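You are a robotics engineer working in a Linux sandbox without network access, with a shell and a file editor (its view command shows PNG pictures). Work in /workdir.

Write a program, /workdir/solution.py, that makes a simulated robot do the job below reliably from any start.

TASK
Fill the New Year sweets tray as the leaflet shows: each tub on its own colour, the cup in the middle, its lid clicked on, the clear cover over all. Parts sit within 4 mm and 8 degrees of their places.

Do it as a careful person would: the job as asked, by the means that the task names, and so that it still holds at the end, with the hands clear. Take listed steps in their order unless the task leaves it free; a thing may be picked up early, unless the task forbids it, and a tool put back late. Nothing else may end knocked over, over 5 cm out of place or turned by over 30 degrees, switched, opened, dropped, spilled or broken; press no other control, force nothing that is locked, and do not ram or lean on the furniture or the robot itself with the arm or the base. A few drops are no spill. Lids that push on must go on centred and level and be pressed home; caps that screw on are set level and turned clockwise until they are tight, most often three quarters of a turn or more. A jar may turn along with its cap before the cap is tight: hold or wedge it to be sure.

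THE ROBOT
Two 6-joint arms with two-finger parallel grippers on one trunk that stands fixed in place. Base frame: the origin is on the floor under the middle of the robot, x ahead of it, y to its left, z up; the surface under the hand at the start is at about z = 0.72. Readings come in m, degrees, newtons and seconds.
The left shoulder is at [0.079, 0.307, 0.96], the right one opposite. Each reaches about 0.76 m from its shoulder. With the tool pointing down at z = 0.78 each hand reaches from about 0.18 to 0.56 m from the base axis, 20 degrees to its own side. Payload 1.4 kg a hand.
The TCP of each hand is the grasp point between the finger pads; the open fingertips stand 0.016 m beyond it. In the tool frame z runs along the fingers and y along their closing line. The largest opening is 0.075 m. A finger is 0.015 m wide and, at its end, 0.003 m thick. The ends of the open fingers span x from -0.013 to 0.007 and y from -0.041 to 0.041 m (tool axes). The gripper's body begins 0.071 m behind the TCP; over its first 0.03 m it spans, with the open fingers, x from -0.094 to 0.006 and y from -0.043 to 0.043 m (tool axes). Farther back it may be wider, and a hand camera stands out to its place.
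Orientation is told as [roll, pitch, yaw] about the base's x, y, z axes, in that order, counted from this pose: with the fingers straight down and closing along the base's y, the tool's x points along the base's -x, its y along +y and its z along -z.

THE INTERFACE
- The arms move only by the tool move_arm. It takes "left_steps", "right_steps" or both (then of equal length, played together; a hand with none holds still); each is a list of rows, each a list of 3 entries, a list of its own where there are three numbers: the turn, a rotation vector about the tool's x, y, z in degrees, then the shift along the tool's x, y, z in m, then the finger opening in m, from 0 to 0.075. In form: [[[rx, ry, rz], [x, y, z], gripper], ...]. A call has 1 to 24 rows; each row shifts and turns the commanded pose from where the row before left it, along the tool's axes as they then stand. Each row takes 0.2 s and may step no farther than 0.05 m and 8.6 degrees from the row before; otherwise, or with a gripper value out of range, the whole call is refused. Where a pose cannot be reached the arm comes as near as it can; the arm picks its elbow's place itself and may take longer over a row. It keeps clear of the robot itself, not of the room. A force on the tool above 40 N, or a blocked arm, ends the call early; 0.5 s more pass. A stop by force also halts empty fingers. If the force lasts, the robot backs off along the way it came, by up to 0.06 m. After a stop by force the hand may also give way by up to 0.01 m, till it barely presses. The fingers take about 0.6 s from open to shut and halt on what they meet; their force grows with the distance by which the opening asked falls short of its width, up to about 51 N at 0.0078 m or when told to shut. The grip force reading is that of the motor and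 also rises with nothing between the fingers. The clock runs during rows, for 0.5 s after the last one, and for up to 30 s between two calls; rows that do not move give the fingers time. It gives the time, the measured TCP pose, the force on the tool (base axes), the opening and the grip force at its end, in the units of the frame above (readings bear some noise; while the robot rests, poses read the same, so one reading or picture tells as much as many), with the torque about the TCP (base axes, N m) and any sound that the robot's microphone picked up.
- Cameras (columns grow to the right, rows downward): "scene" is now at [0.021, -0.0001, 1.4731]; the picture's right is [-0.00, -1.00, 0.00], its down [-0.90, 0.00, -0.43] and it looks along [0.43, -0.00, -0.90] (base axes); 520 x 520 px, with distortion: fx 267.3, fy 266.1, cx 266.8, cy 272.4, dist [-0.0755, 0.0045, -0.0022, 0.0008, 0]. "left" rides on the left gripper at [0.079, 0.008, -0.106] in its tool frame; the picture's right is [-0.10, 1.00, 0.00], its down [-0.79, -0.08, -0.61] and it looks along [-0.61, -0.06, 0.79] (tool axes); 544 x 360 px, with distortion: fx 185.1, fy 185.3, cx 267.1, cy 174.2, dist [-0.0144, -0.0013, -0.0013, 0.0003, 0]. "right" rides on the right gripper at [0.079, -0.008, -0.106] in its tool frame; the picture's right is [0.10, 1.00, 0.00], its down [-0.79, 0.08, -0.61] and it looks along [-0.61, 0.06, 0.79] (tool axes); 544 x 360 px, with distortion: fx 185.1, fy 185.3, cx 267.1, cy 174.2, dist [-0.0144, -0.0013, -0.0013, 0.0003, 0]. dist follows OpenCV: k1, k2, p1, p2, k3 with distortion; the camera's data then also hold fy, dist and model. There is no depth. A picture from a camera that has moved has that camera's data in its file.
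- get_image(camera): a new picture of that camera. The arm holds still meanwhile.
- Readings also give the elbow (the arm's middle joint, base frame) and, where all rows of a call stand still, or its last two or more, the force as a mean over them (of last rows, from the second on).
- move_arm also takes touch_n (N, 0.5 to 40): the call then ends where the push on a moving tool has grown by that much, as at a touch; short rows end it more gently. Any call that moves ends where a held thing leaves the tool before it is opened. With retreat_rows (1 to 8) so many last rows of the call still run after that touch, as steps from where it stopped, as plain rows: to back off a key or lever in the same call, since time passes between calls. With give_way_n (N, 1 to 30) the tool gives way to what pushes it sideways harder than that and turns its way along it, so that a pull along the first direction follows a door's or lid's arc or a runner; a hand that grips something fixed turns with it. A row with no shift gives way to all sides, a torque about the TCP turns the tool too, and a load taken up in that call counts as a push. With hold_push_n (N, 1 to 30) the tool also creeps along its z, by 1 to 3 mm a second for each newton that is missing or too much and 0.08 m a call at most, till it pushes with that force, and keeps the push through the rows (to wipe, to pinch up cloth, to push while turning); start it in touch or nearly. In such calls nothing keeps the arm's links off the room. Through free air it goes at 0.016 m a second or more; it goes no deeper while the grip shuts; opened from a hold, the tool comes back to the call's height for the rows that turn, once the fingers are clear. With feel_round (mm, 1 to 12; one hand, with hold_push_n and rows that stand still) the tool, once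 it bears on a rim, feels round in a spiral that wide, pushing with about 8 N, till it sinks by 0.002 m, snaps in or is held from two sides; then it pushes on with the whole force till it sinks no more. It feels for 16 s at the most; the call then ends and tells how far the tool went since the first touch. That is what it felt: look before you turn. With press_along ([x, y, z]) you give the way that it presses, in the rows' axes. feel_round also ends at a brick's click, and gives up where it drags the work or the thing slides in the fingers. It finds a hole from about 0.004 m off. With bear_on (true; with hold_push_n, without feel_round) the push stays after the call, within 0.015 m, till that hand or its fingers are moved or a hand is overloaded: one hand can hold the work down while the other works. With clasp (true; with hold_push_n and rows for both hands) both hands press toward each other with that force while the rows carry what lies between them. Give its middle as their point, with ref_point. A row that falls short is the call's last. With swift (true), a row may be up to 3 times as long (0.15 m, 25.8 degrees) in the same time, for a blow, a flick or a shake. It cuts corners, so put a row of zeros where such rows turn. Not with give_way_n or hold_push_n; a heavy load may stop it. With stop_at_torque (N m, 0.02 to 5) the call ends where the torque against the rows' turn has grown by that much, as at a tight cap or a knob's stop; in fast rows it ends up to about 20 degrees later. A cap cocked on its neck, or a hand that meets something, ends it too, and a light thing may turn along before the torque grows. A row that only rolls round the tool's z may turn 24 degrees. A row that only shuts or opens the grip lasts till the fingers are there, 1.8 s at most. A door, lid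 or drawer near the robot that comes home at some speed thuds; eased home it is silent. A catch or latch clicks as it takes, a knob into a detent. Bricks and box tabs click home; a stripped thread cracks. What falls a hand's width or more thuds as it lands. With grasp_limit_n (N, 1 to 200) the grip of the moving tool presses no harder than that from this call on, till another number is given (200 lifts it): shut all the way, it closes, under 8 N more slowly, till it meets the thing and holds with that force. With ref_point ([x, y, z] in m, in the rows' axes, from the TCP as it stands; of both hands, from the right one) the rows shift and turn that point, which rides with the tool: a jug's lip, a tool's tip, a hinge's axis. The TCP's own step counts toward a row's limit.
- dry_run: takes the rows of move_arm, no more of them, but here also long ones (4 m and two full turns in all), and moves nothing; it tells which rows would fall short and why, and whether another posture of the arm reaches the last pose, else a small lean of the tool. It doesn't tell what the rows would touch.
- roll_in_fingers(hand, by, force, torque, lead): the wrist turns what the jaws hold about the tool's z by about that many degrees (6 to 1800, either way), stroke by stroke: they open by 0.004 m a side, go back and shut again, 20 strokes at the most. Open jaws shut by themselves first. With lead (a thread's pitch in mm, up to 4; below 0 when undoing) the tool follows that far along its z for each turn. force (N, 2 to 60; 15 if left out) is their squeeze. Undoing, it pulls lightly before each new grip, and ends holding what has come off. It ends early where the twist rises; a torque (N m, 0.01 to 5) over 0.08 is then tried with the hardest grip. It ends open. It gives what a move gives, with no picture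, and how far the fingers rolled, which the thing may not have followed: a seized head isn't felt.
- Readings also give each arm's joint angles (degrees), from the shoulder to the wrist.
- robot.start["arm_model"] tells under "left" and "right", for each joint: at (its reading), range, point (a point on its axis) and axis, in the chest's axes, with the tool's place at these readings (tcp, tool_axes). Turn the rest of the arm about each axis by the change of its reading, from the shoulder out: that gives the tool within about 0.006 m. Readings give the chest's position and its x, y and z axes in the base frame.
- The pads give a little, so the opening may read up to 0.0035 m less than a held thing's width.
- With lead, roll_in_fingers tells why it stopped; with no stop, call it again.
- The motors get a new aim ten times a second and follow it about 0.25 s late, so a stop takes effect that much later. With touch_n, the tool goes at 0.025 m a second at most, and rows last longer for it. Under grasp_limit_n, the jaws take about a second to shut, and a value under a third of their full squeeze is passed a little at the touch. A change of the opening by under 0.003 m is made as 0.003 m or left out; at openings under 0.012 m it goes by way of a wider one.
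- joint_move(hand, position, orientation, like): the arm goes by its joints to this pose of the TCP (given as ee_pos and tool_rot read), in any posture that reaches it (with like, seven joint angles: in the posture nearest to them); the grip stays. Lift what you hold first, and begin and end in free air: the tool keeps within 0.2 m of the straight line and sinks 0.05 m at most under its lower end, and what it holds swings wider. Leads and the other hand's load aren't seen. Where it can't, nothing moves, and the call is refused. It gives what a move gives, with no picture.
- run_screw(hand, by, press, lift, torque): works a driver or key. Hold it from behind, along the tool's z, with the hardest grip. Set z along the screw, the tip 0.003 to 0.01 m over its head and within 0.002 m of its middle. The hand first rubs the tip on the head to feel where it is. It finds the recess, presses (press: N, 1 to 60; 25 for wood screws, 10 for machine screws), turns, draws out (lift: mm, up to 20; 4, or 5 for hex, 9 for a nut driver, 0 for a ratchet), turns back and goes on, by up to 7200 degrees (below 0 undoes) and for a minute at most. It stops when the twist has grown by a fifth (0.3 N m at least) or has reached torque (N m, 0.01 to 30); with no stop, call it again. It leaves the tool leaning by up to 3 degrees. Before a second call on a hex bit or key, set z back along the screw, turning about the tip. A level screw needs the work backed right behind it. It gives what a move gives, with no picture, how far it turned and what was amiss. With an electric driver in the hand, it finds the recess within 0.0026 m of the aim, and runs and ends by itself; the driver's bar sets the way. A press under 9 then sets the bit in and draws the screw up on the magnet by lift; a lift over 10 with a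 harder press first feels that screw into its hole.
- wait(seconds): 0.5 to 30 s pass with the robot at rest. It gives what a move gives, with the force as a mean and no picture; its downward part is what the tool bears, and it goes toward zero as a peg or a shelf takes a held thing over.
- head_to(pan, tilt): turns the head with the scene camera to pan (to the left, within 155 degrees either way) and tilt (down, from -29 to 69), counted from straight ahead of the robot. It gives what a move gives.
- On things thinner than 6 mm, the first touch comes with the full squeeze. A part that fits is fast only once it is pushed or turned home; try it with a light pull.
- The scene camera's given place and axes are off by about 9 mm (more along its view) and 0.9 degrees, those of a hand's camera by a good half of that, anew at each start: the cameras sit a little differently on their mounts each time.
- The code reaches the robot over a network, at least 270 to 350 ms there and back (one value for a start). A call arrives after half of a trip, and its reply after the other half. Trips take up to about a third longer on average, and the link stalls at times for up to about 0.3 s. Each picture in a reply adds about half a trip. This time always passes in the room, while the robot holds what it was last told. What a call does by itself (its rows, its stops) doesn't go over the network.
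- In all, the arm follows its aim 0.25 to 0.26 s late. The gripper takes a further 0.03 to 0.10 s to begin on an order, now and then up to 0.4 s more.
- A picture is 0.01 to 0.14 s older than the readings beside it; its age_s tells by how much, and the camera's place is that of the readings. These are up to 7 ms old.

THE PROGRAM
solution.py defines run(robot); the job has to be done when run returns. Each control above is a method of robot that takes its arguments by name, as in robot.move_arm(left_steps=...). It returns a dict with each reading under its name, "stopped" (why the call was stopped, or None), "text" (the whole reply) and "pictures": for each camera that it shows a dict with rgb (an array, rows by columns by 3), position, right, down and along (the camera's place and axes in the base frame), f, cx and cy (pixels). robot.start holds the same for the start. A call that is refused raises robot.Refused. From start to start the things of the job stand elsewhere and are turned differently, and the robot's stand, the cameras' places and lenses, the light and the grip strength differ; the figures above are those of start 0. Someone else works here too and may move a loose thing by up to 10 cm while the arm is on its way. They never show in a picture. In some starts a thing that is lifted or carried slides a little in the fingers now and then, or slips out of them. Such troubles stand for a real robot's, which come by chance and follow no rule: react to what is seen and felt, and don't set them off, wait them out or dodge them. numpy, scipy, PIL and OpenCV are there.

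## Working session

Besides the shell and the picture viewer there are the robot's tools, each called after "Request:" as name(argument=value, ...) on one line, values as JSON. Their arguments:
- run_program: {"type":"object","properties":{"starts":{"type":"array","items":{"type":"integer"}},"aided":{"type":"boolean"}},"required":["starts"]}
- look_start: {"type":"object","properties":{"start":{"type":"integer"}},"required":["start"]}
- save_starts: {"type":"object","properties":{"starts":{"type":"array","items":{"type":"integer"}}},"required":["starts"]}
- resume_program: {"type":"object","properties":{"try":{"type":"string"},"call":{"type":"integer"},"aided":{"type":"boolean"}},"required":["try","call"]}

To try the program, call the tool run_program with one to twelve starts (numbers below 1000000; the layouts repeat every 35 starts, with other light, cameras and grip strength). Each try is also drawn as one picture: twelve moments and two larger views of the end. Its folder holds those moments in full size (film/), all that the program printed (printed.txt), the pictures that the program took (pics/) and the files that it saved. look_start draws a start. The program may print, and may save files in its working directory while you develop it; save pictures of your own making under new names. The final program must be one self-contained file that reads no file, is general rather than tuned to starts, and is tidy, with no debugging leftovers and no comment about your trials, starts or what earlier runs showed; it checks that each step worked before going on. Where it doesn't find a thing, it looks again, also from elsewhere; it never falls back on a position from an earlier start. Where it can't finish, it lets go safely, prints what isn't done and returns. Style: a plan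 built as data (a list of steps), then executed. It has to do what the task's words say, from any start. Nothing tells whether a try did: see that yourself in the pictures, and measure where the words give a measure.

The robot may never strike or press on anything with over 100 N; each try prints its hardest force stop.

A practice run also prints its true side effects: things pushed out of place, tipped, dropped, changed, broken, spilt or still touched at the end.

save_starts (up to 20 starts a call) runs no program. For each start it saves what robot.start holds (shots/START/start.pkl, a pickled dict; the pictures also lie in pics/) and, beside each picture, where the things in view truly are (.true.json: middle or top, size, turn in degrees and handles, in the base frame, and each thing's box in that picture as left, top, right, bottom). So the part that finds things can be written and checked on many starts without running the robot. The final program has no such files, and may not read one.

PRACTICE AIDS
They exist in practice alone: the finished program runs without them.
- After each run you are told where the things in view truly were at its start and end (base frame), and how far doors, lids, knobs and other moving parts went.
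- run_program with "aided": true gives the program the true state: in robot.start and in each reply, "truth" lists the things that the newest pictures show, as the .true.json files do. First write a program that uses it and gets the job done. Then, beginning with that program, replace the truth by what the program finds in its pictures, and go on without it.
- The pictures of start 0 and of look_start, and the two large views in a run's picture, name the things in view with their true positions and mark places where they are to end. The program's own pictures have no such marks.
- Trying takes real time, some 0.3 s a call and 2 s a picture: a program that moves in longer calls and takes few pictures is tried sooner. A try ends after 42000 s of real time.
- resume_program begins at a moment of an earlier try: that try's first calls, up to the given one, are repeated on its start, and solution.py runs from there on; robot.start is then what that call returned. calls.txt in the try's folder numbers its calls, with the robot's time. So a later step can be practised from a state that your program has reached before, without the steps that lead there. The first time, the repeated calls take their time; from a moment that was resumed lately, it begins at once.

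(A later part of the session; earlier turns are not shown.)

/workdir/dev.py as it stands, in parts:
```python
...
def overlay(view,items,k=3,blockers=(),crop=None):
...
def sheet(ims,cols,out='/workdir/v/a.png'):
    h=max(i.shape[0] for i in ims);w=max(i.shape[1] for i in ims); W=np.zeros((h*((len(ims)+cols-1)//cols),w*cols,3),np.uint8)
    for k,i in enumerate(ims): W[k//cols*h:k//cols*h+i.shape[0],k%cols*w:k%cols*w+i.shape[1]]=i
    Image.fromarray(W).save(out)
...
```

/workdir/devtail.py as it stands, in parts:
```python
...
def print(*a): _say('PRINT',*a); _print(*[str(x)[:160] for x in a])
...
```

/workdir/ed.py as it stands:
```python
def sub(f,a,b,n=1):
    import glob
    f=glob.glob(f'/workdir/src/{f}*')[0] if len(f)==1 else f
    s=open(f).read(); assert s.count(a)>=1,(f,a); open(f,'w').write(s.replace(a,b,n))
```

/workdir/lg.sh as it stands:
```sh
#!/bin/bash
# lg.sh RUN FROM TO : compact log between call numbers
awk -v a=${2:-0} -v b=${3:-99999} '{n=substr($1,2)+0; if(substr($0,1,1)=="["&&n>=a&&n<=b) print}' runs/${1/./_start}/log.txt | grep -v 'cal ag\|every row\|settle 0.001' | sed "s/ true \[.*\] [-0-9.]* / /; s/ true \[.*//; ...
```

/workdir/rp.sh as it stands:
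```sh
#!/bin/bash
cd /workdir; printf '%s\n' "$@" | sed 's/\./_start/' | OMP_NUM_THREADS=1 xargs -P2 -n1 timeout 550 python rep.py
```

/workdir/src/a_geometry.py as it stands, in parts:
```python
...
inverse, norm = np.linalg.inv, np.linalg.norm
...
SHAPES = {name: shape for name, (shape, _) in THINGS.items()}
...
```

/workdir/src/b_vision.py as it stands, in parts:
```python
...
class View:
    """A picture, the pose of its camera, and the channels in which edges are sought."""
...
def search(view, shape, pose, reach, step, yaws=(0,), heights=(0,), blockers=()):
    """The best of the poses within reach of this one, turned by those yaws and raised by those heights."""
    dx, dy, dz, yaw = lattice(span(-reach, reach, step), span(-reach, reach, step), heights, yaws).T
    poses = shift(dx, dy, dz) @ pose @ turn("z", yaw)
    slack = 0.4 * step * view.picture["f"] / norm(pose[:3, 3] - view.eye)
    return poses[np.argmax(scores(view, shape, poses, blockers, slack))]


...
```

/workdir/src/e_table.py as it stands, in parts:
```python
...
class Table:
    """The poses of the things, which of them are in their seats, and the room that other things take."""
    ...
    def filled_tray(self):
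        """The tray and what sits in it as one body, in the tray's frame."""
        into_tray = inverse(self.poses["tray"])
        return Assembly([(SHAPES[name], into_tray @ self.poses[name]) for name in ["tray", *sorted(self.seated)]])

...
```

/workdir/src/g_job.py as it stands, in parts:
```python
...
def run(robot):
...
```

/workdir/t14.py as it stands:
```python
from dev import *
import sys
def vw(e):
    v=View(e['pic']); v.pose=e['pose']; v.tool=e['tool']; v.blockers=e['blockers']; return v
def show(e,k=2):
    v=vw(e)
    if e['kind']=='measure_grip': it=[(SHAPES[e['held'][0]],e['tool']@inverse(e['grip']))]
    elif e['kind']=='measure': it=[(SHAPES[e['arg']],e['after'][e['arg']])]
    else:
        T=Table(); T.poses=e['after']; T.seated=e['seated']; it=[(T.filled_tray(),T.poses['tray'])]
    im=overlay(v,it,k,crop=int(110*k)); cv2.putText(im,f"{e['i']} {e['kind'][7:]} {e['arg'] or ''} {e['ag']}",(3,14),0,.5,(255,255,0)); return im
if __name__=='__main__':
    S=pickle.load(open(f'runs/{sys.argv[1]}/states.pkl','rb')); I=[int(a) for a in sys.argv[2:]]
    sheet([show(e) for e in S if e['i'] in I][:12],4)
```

```bash
cd /workdir && python - <<'E'
from ed import sub
open('t14.py','w').write('''from dev import *
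import sys,functools
@functools.cache
def states(run): return pickle.load(open('runs/'+run.replace('.','_start')+'/states.pkl','rb'))
def vw(e):
    v=View(e['pic']); v.pose=e['pose']; v.tool=e['tool']; v.blockers=e['blockers']; return v
def show(e,k=2,tag=''):
    v=vw(e)
    if e['kind']=='measure_grip': it=[(SHAPES[e['held'][0]],e['tool']@inverse(e['grip']))]
    elif e['kind']=='measure': it=[(SHAPES[e['arg']],e['after'][e['arg']])]
    else:
        T=Table(); T.poses=e['after']; T.seated=e['seated']; it=[(T.filled_tray(),T.poses['tray'])]
    im=overlay(v,it,k,crop=190); cv2.putText(im,f"{tag} {e['i']} {e['kind'][7:]} {e['arg'] or ''} {e['ag']}",(3,14),0,.5,(255,255,0)); return im
if __name__=='__main__':
    ims=[]
    for a in sys.argv[1:]:
        run,i,*w=a.split(':'); E=[e for e in states(run) if e['i']==int(i) and (e['kind']=='measure_tray')==(w==['t'])]
        ims.append(show(E[0],1.5 if E[0]['arg']=='cover' else 2.5,run[4:]))
    sheet(ims,4)
''')
E
for s in 0 6 8 13 23 7; do echo $s $(./lg.sh 014.$s | grep 'False\|sit well\|sit right' | awk '{print $1 $3 ($0~/right/?"R":"")}' | head -22); done
```

```text
0 [148]brown [177]pink [189]pink [199]pink [208]pink [245]lid [266]lid [299]pink [308]pink [318]pink [361]pink
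6 [165]place [195]white [292]white [367]placeR [375]white [460]placeR [497]placeR [533]placeR [577]placeR [625]placeR [714]placeR [822]placeR [986]cover [1073]cover [1192]cover
8 [467]lid [479]cover [487]lid [500]lid [511]lid [524]lid [535]lid [546]lid [558]lid [568]lid [580]lid [589]lid
13 [435]place [441]place [446]place [451]place [457]place [462]place [467]place [473]place [478]place [483]place [489]place [494]place
23 [293]placeR [415]place [574]cover [616]placeR [625]lid
7 [290]brown [541]place [692]cover [702]cover [713]cover [726]cover [757]cover [789]cover [819]cover [832]cover [845]cover
```

```bash
cd /workdir && python t14.py 014.0:177 014.0:177:t 014.6:165 014.6:367 014.6:460 014.6:986 014.8:467 014.8:479 014.13:435 014.23:415 014.23:574 014.7:692
```

```text
(no output)
```

View /workdir/v/a.png

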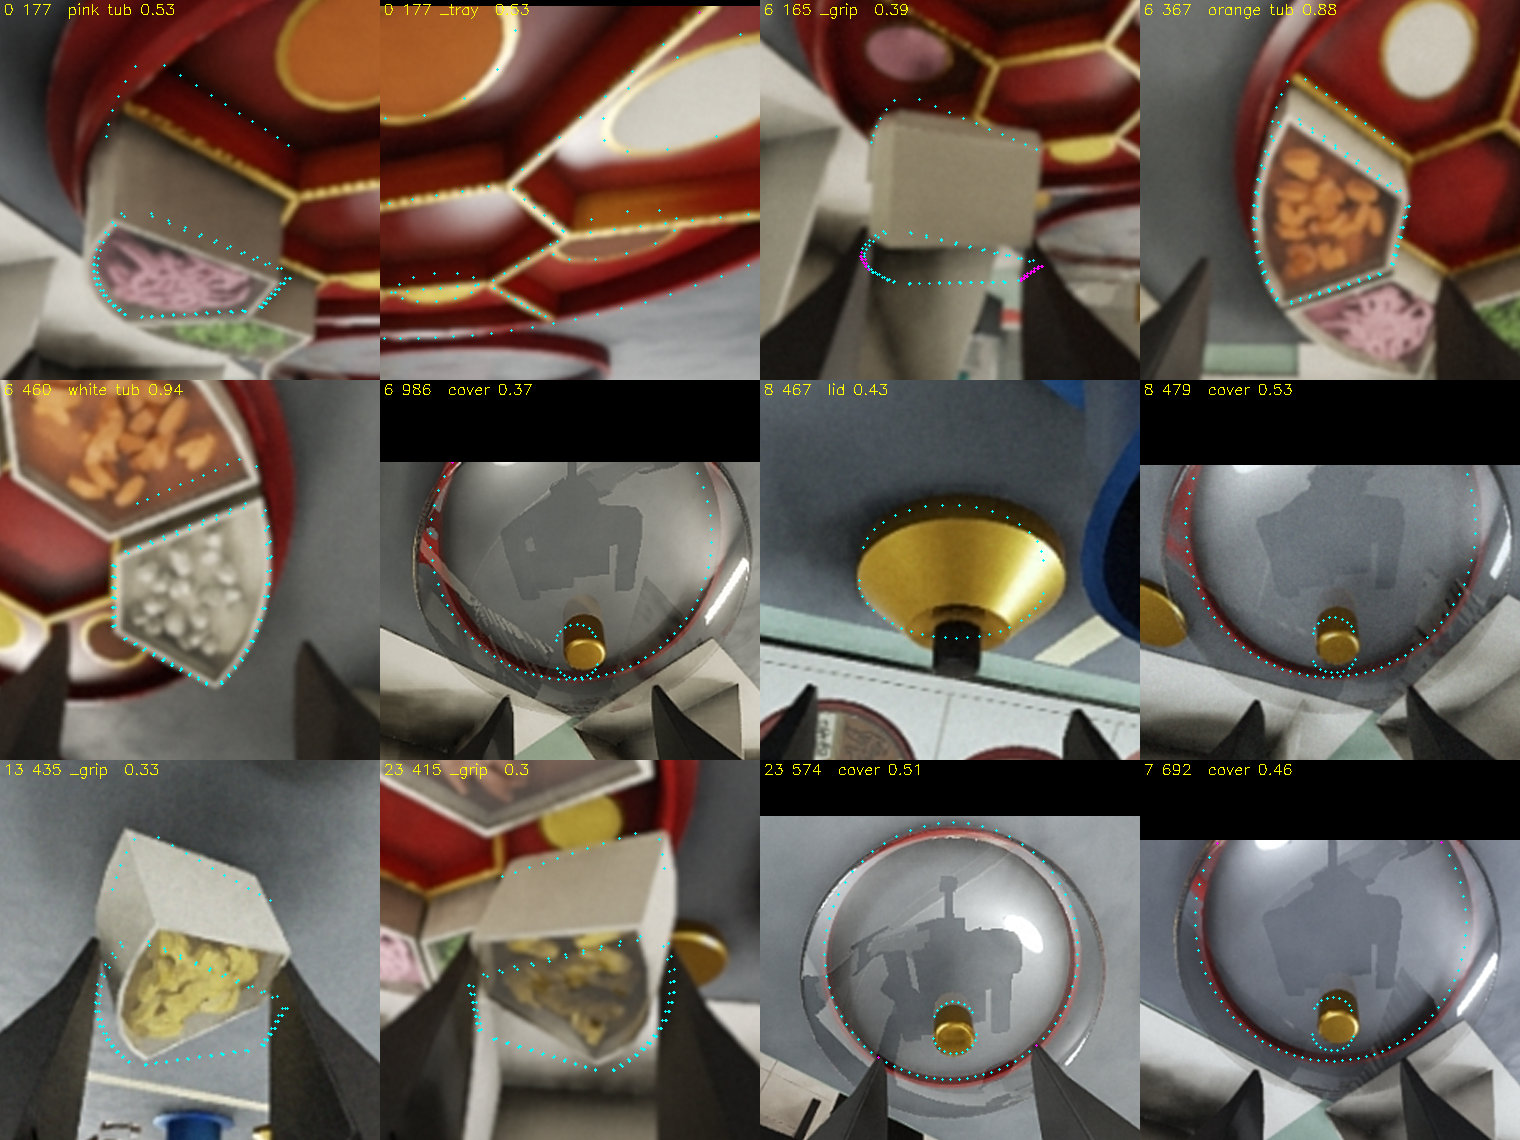

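```bash
cd /workdir && cat > t23.py <<'E'
import glob,re,sys
for d in sorted(glob.glob(f'runs/{sys.argv[1]}_*')):
    L=open(d+'/log.txt').read().split('\n'); plan=shut=grip=sink=None; n=0
    for i,l in enumerate(L):
        if ' plan ' in l: plan=re.search(r'plan (\w+).*?(\*?) (l|r)\w+ lean (-?\d+) cant (-?\d+) tilt (\d+)',l).groups(); grip=shut=None; n=0
        if ' shut ' in l and plan and not shut: shut=l.split()[2]
        if '  grip ' in l: grip=re.search(r'grip (\[.*?\]).*tilt (\S+).*slid (.*)',l).groups(); n+=1
        if ' sink ' in l: sink=l.split()[4]
        if ' tray ' in l and ' err ' in l: tray=re.search(r'tray (\S+) err (\[.*?\])',l).groups()
        if grip and (' measure ' in l or 'PRINT' in l):
            m=re.search(r'(True|False) (\S+) err .*true \[.*, (\S+)\] \S+ ?(off .*)?',l); bad='sit right' in L[i+1]
            if len(sys.argv)<3 or eval(sys.argv[2]): print(d[14:],l.split()[0],plan[0][:3]+plan[1],plan[2]+plan[3],'c'+plan[4],'t'+plan[5],shut,*grip,f'x{n}',sink,*([g for g in m.groups() if g and g!='True'] if m else ['-']),'BAD'*bad)
            grip=None
E
python t23.py 014 "bad or abs(int(plan[4]))>3 or int(plan[3])>=40" | sed 's/, /,/g' | cut -c1-170
```

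```text
Traceback (most recent call last):
  File "/workdir/t23.py", line 9, in <module>
    if ' tray ' in l and ' err ' in l: tray=re.search(r'tray (\S+) err (\[.*?\])',l).groups()
                                            ^^^^^^^^^^^^^^^^^^^^^^^^^^^^^^^^^^^^^^^^^^^^^^^
AttributeError: 'NoneType' object has no attribute 'groups'
```

```bash
cd /workdir && sed -i "/if ' tray ' in l/d" t23.py && python t23.py 014 "bad or abs(int(plan[4]))>3 or int(plan[3])>=40" | sed 's/, /,/g' | cut -c1-170
```

```text
0 [101] gre l35 c-7 t0 0.054 [0.39,0.41] 1.4/6 [-0.4,0.6,-0.4,0.9,-1.2,0.3] x1 -0.5,0.79 0.744 off [0.1,0.2,0.5,-0.7,0.3,-0.3] 
0 [177] pin r50 c-0 t0 0.0525 [0.41,0.45] 0.4/1 [-0.7,1.2,-0.4,-0.5,-0.0,-0.2] x1 1.9,False 0.53 0.744 off [-3.2,-1.6,-1.9,-0.2,0.3,-0.5] 
0 [299] pin r50 c4 t0 0.0528 [0.21,0.36] 2.4/4 [0.0,-11.1,4.0,-1.1,-2.0,0.4] x1 2.2,False 0.34 0.744 off [-2.2,-6.0,-0.6,-0.1,-0.3,-1.1] 
13 [110] gre* r10 c-7 t0 0.0535 [0.78,0.94] 5.5/7 [-2.2,1.4,-4.3,1.1,5.5,0.1] x1 0.4,0.92 0.737 
13 [148] gre l40 c0 t8 0.0518 [0.7,0.71] 8.1/8 [0.1,-1.0,-0.6,-1.6,-0.0,-1.1] x1 0.6,0.78 0.744 off [-1.2,1.7,1.1,-0.7,0.0,-0.3] 
13 [253] pin r40 c0 t0 0.0524 [0.55,0.63] 2.4/1 [0.0,1.7,-0.0,2.1,0.1,0.5] x2 0.5,0.8 0.744 off [-0.7,-0.6,1.6,0.0,0.1,-0.5] 
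16 [236] pin r50 c-0 t0 0.0526 [0.56,0.56] 1.1/1 [0.5,0.2,0.0,0.6,-0.7,-0.5] x1 0.1,- 
16 [349] pin r50 c0 t4 0.0522 [0.46,0.46] 3.7/4 [0.0,0.4,-0.0,0.0,0.1,-0.1] x4 6.6,False 0.45 0.744 off [-1.7,-0.2,0.1,0.1,-0.0,-0.0] 
2 [214] pin r50 c-0 t0 0.0525 [0.65,0.65] 0.5/1 [0.2,0.4,0.0,0.2,0.0,-0.5] x3 6.9,0.69 0.744 off [0.2,-0.3,1.8,-0.5,-0.6,0.4] 
23 [293] whi r5 c0 t0 0.0524 [0.83,0.83] 0.6/1 [-0.1,0.3,-0.2,-0.2,-0.3,0.1] x1 2.0,0.97 0.744 off [0.3,1.2,3.4,-0.1,-0.4,0.3] BAD
23 [616] lid l50 c-0 t0 0.0556 [0.54,0.83] 2.8/1 [-0.5,10.6,-3.6,-4.3,0.0,0.0] x1 0.8,0.88 0.775 off [2.6,-2.3,2.2,3.4,-7.4,-0.2] BAD
3 [133] pin l40 c-0 t4 0.0525 [0.67,0.67] 4.4/4 [-0.4,-0.0,0.1,1.6,0.1,0.6] x1 4.6,0.67 0.744 off [-0.8,-2.1,0.9,-0.1,-0.3,0.5] 
3 [312] bro r20 c7 t0 0.0536 [0.56,0.86] 6.3/8 [-2.7,-4.8,-3.3,-1.6,6.3,-1.1] x1 0.8,0.92 0.744 off [0.1,-0.4,1.7,0.3,-0.5,0.0] 
3 [356] yel l10 c0 t0 0.0525 [0.44,0.62] 4.8/1 [-1.1,7.2,-1.3,5.5,2.4,0.6] x1 3.2,0.97 0.751 off [-1.1,-7.2,9.7,-8.5,4.4,-0.7] BAD
3 [395] yel l10 c-5 t0 0.0525 [0.54,0.56] 3.0/1 [0.3,-0.8,0.3,-1.8,0.3,-0.5] x1 3.0,0.98 0.744 off [-0.5,-0.5,2.3,0.2,0.1,-0.1] 
5 [102] gre r5 c-0 t12 0.0525 [0.89,0.9] 11.8/11 [0.1,-0.2,-0.0,0.8,-0.1,0.3] x1 -0.0,0.96 0.744 off [-0.9,-1.7,3.2,0.1,0.9,0.7] BAD
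5 [368] bro r20 c14 t0 0.056 [0.16,0.43] 0.9/15 [-1.3,-9.3,-11.3,0.1,0.9,-1.0] x1 0.1,- 
6 [323] ora* r5 c-7 t0 0.0536 [0.45,0.73] 4.4/7 [1.5,-4.3,-6.7,-2.8,-3.0,-0.3] x1 0.1,0.91 0.737 
6 [367] ora r10 c-0 t0 0.0522 [0.51,0.5] 2.3/1 [0.1,1.6,0.3,1.4,-0.4,0.3] x1 1.0,0.88 0.744 off [-0.4,-2.1,3.2,-1.7,1.5,0.0] BAD
6 [460] whi r10 c0 t0 0.0522 [0.83,0.84] 0.4/2 [0.1,0.3,-0.3,-0.3,-0.4,-0.2] x1 3.5,0.94 0.744 off [0.4,1.2,5.8,0.9,-1.1,-0.0] BAD
6 [497] whi r15 c0 t0 0.0515 [0.68,0.68] 0.5/1 [0.1,0.8,-0.1,0.3,-0.5,0.2] x1 0.4,0.84 0.744 off [0.3,-1.4,3.8,0.0,-0.7,-0.3] BAD
6 [533] whi r10 c-0 t0 0.0522 [0.82,0.83] 1.4/2 [0.2,0.1,-0.6,-0.6,-0.2,-0.5] x1 2.5,0.95 0.744 off [-0.0,0.4,5.2,0.4,-1.1,-0.9] BAD
6 [577] whi r-20 c3 t0 0.0529 [0.72,0.71] 3.5/6 [-0.5,1.4,0.1,3.4,1.4,0.5] x1 0.7,0.91 0.744 off [2.0,-2.5,1.3,-4.0,-2.6,-0.9] BAD
6 [625] whi r15 c0 t0 0.0515 [0.69,0.71] 0.9/1 [-0.2,-0.2,-0.6,-0.3,-0.2,-0.1] x1 1.9,0.84 0.744 off [0.4,-1.5,3.8,0.1,-1.1,-0.4] BAD
6 [666] whi l40 c0 t0 0.0522 [0.61,0.6] 1.8/1 [-0.5,0.9,0.3,1.3,0.0,0.0] x1 0.3,0.77 0.744 off [0.6,-0.8,1.3,0.8,-0.8,-1.0] 
6 [714] bro r5 c7 t0 0.0534 [0.63,0.85] 5.3/8 [-1.8,-4.4,-5.2,-1.3,4.4,-0.3] x1 0.7,0.93 0.744 off [-0.2,0.3,4.3,-0.1,-1.2,-1.1] BAD
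6 [822] yel r20 c0 t0 0.0517 [0.53,0.57] 1.7/0 [0.6,-0.7,-0.1,-1.3,-0.6,0.4] x2 0.5,0.83 0.744 off [-2.9,-5.6,2.7,-5.9,3.7,-3.2] BAD
6 [860] yel l15 c-4 t0 0.0534 [0.43,0.57] 7.6/8 [0.7,1.6,-6.5,8.5,-0.6,1.6] x1 -0.4,0.94 0.744 off [-0.0,-1.1,0.7,0.5,0.6,-1.4] 
7 [104] gre* r25 c-7 t0 0.0536 [0.42,0.76] 5.1/6 [2.9,-3.3,-4.6,-1.8,-4.5,-1.8] x1 0.4,0.91 0.737 
7 [190] pin r40 c0 t0 0.0524 [0.63,0.64] 1.2/0 [-0.7,1.6,0.4,0.8,0.2,0.7] x1 0.9,0.76 0.744 off [-0.1,-0.2,0.7,0.5,-0.2,-0.4] 
7 [376] yel* r20 c20 t0 0.0568 [0.13,0.36] 0.7/20 [-0.1,-7.0,-16.0,0.0,0.5,-0.1] x1 4.6,0.82 0.737 
8 [150] gre l40 c0 t12 0.0524 [0.65,0.65] 12.1/12 [-0.3,-1.5,0.0,-0.9,-0.1,-1.2] x1 2.9,0.77 0.744 off [-0.2,1.9,1.1,-0.4,-0.2,-1.1] 
8 [187] pin r45 c-0 t0 0.0524 [0.57,0.59] 0.9/1 [-0.5,1.9,0.9,0.2,-0.3,0.1] x1 1.1,0.58 0.744 off [-0.0,2.1,1.5,2.5,-0.5,0.4] 
8 [311] whi r10 c7 t0 0.0539 [0.4,0.55] 4.5/7 [1.2,4.2,-4.7,3.2,-3.2,1.2] x1 0.8,0.92 0.744 off [-0.5,-0.7,0.9,0.4,0.8,-0.1] 
8 [382] yel* r20 c7 t0 0.0539 [0.42,0.87] 6.3/8 [2.0,4.9,-4.6,2.1,-5.6,0.6] x1 0.6,0.91 0.737 
9 [107] gre r5 c-0 t12 0.0526 [0.89,0.89] 12.6/12 [0.1,1.1,-0.3,0.7,-0.7,0.7] x1 0.8,0.95 0.744 off [-1.1,-1.8,4.0,-0.8,0.7,-0.7] BAD
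9 [191] pin r40 c-0 t0 0.0523 [0.57,0.58] 1.4/1 [-0.3,1.4,-0.3,0.9,0.8,0.3] x1 0.8,0.67 0.744 off [-0.8,3.6,1.0,3.8,0.5,0.6] BAD
```

```bash
cd /workdir
cat > t24.py <<'E'
import pickle,sys,glob,numpy as np
for a in sys.argv[1:]:
  for d in sorted(glob.glob('runs/'+(a.replace('.','_start') if '.' in a else a+'_*'))):
    st,log=pickle.load(open(d+'/log.pkl','rb')); last={}; o=[]
    for i,(n,k,r) in enumerate(log):
        if n!='get_image': continue
        T=r.get('truth') or []; names=[t['name'] for t in T]
        for t in T:
            nm=t['name']
            if names.count(nm)>1 or 'glass' in nm or (('tub' in nm or 'melon' in nm or 'gold cup' in nm or 'cover' in nm)): continue
            if nm in last:
                j,c=last[nm]; dd=np.linalg.norm(np.array(t['centre'])-c)
                if dd>.0035: o.append(f"{nm.split()[0]}[{j+1}-{i+1}]{dd*1e3:.0f}")
            last[nm]=(i,np.array(t['centre']))
    if o: print(d[5:],*o)
E
python t24.py 014; ./lg.sh 014.7 330 520 | grep -v 'settle 0.00[2-4]' | cut -c1-125 | grep -v 'discover' | tail -42
```

```text
014_start0 lacquer[281-299]6
014_start2 lacquer[197-214]4
014_start23 mailer[238-243]37 bamboo[495-541]42
014_start6 lacquer[146-165]27 lantern[896-907]5
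014_start7 lacquer[431-452]9 lacquer[452-473]17 lacquer[473-498]11 lantern[614-623]5
[341] == survey t None cpu 43 seated 5 missing []
[341] plan yellow tub right lean 35 cant 14 tilt 0 cost 13.4 
[346]  measure yellow tub True 0.92 err [-15.5,-1.6,0.8] yaw -1.0 tilt 0.8/0 
[346] plan yellow tub* right lean 20 cant 20 tilt 0 cost 22.4 
[352]    sink [-1.8,-0.4,0.6,-0.1,0.4,-0.0] [-0.6,0.7,1.1]
[354]    shut 0.0568 10.4
[360]  grip [0.13,0.36] err [0.9,5.6,-2.1] yaw -1.4 tilt 0.7/20 slid [-0.1,-7.0,-16.0,0.0,0.5,-0.1]
[368]    settle 0.0005 3 [-0.4,-0.0,-0.3,-0.2,0.1,0.2]
[371]    sink [1.7,1.4,4.6,0.3,-0.2,-0.1] [0.1,-0.5,3.7]
[376]  measure yellow tub True 0.82 err [0.7,0.1,4.7] yaw -1.7 tilt 0.2/0 
[380] == survey t None cpu 46 seated 5 missing []
[380] plan yellow tub left lean 10 cant -0 tilt 0 cost 1.2 
[384]  measure yellow tub True 0.96 err [-5.4,-3.5,-0.1] yaw -1.0 tilt 0.6/0 
[384] plan yellow tub left lean 10 cant 0 tilt 0 cost 0.4 
[388]    sink [0.4,0.3,0.3,-0.1,-0.3,-0.0] [0.2,0.2,0.9]
[389]    shut 0.0524 7.6
[396]  grip [0.46,0.61] err [-6.0,-4.3,-2.0] yaw -0.5 tilt 4.3/2 slid [-1.1,3.2,-5.7,4.5,2.0,0.1]
[396]  tray 0.95 err [-4.1,-3.0,-1.0] yaw -0.7 tilt 1.2/0
[406]    settle 0.0005 6 [0.2,-0.0,-0.2,-0.1,-0.0,-0.1]
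[408]    sink [1.0,0.1,9.0,-0.1,-0.1,0.0] [-2.4,1.4,5.2]
[412]  grip [0.65,0.63] err [-6.7,-4.5,-1.3] yaw -0.9 tilt 2.8/9 slid [-0.5,-0.5,0.4,-1.5,0.9,-0.3]
[412]  tray 0.9 err [-3.9,-3.7,-0.5] yaw -0.7 tilt 1.3/0
[426]    settle 0.0005 8 [-0.8,1.0,-0.6,0.0,0.3,0.1]
[428]    sink [1.1,-0.8,7.3,-0.3,-0.0,-0.1] [-3.8,2.1,4.8]
[431]  grip [0.64,0.69] err [-9.0,-5.5,-2.7] yaw -0.9 tilt 2.9/15 slid [-0.3,0.8,-0.4,-0.8,0.9,0.8]
[431]  tray 0.92 err [-4.1,-4.4,-0.1] yaw -1.1 tilt 1.3/0
[445]    settle 0.0005 8 [6.0,-5.0,0.9,-0.7,-1.5,-0.0]
[447]    sink [6.6,-3.3,12.1,-0.7,-1.6,-0.1] [-1.6,1.0,4.5]
[452]  grip [0.52,0.63] err [-14.2,-4.7,-4.6] yaw -0.1 tilt 3.6/31 slid [-0.3,0.4,0.4,-2.4,0.2,-0.1]
[452]  tray 0.91 err [-4.9,-5.0,-0.4] yaw -1.3 tilt 1.2/0
[466]    settle 0.0005 8 [-1.7,0.9,0.3,0.3,0.4,-0.1]
[468]    sink [15.2,-7.0,11.2,-1.4,-3.2,-0.2] [-5.2,2.5,12.3]
[473]  grip [0.47,0.57] err [-14.8,-1.9,-8.4] yaw 0.4 tilt 2.9/39 slid [0.1,-0.2,0.6,-2.6,-0.0,-0.3]
[473]  tray 0.87 err [-5.4,-2.3,-0.5] yaw -1.3 tilt 0.9/0
[487]    settle 0.0005 8 [-3.0,1.3,-1.5,0.4,0.8,-0.1]
[489]    sink [-1.6,1.9,10.6,0.5,0.8,-0.1] [-11.5,5.8,13.1]
[493] PRINT place yellow tub: the yellow tub does not go down into its place
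[498]  grip [0.41,0.53] err [-12.4,-2.8,-6.4] yaw -0.0 tilt 8.5/45 slid [0.4,-5.1,4.3,-8.6,-1.1,-0.2]
[509]    settle 0.0005 7 [0.0,0.3,-0.3,0.0,0.1,0.1]
[511]    sink [9.1,-2.5,6.4,-0.7,-2.0,-0.1] [1.4,-0.2,8.0]
[518] == survey t None cpu 51 seated 5 missing []
[518] plan yellow tub left lean 35 cant 0 tilt 0 cost 3.2 
```

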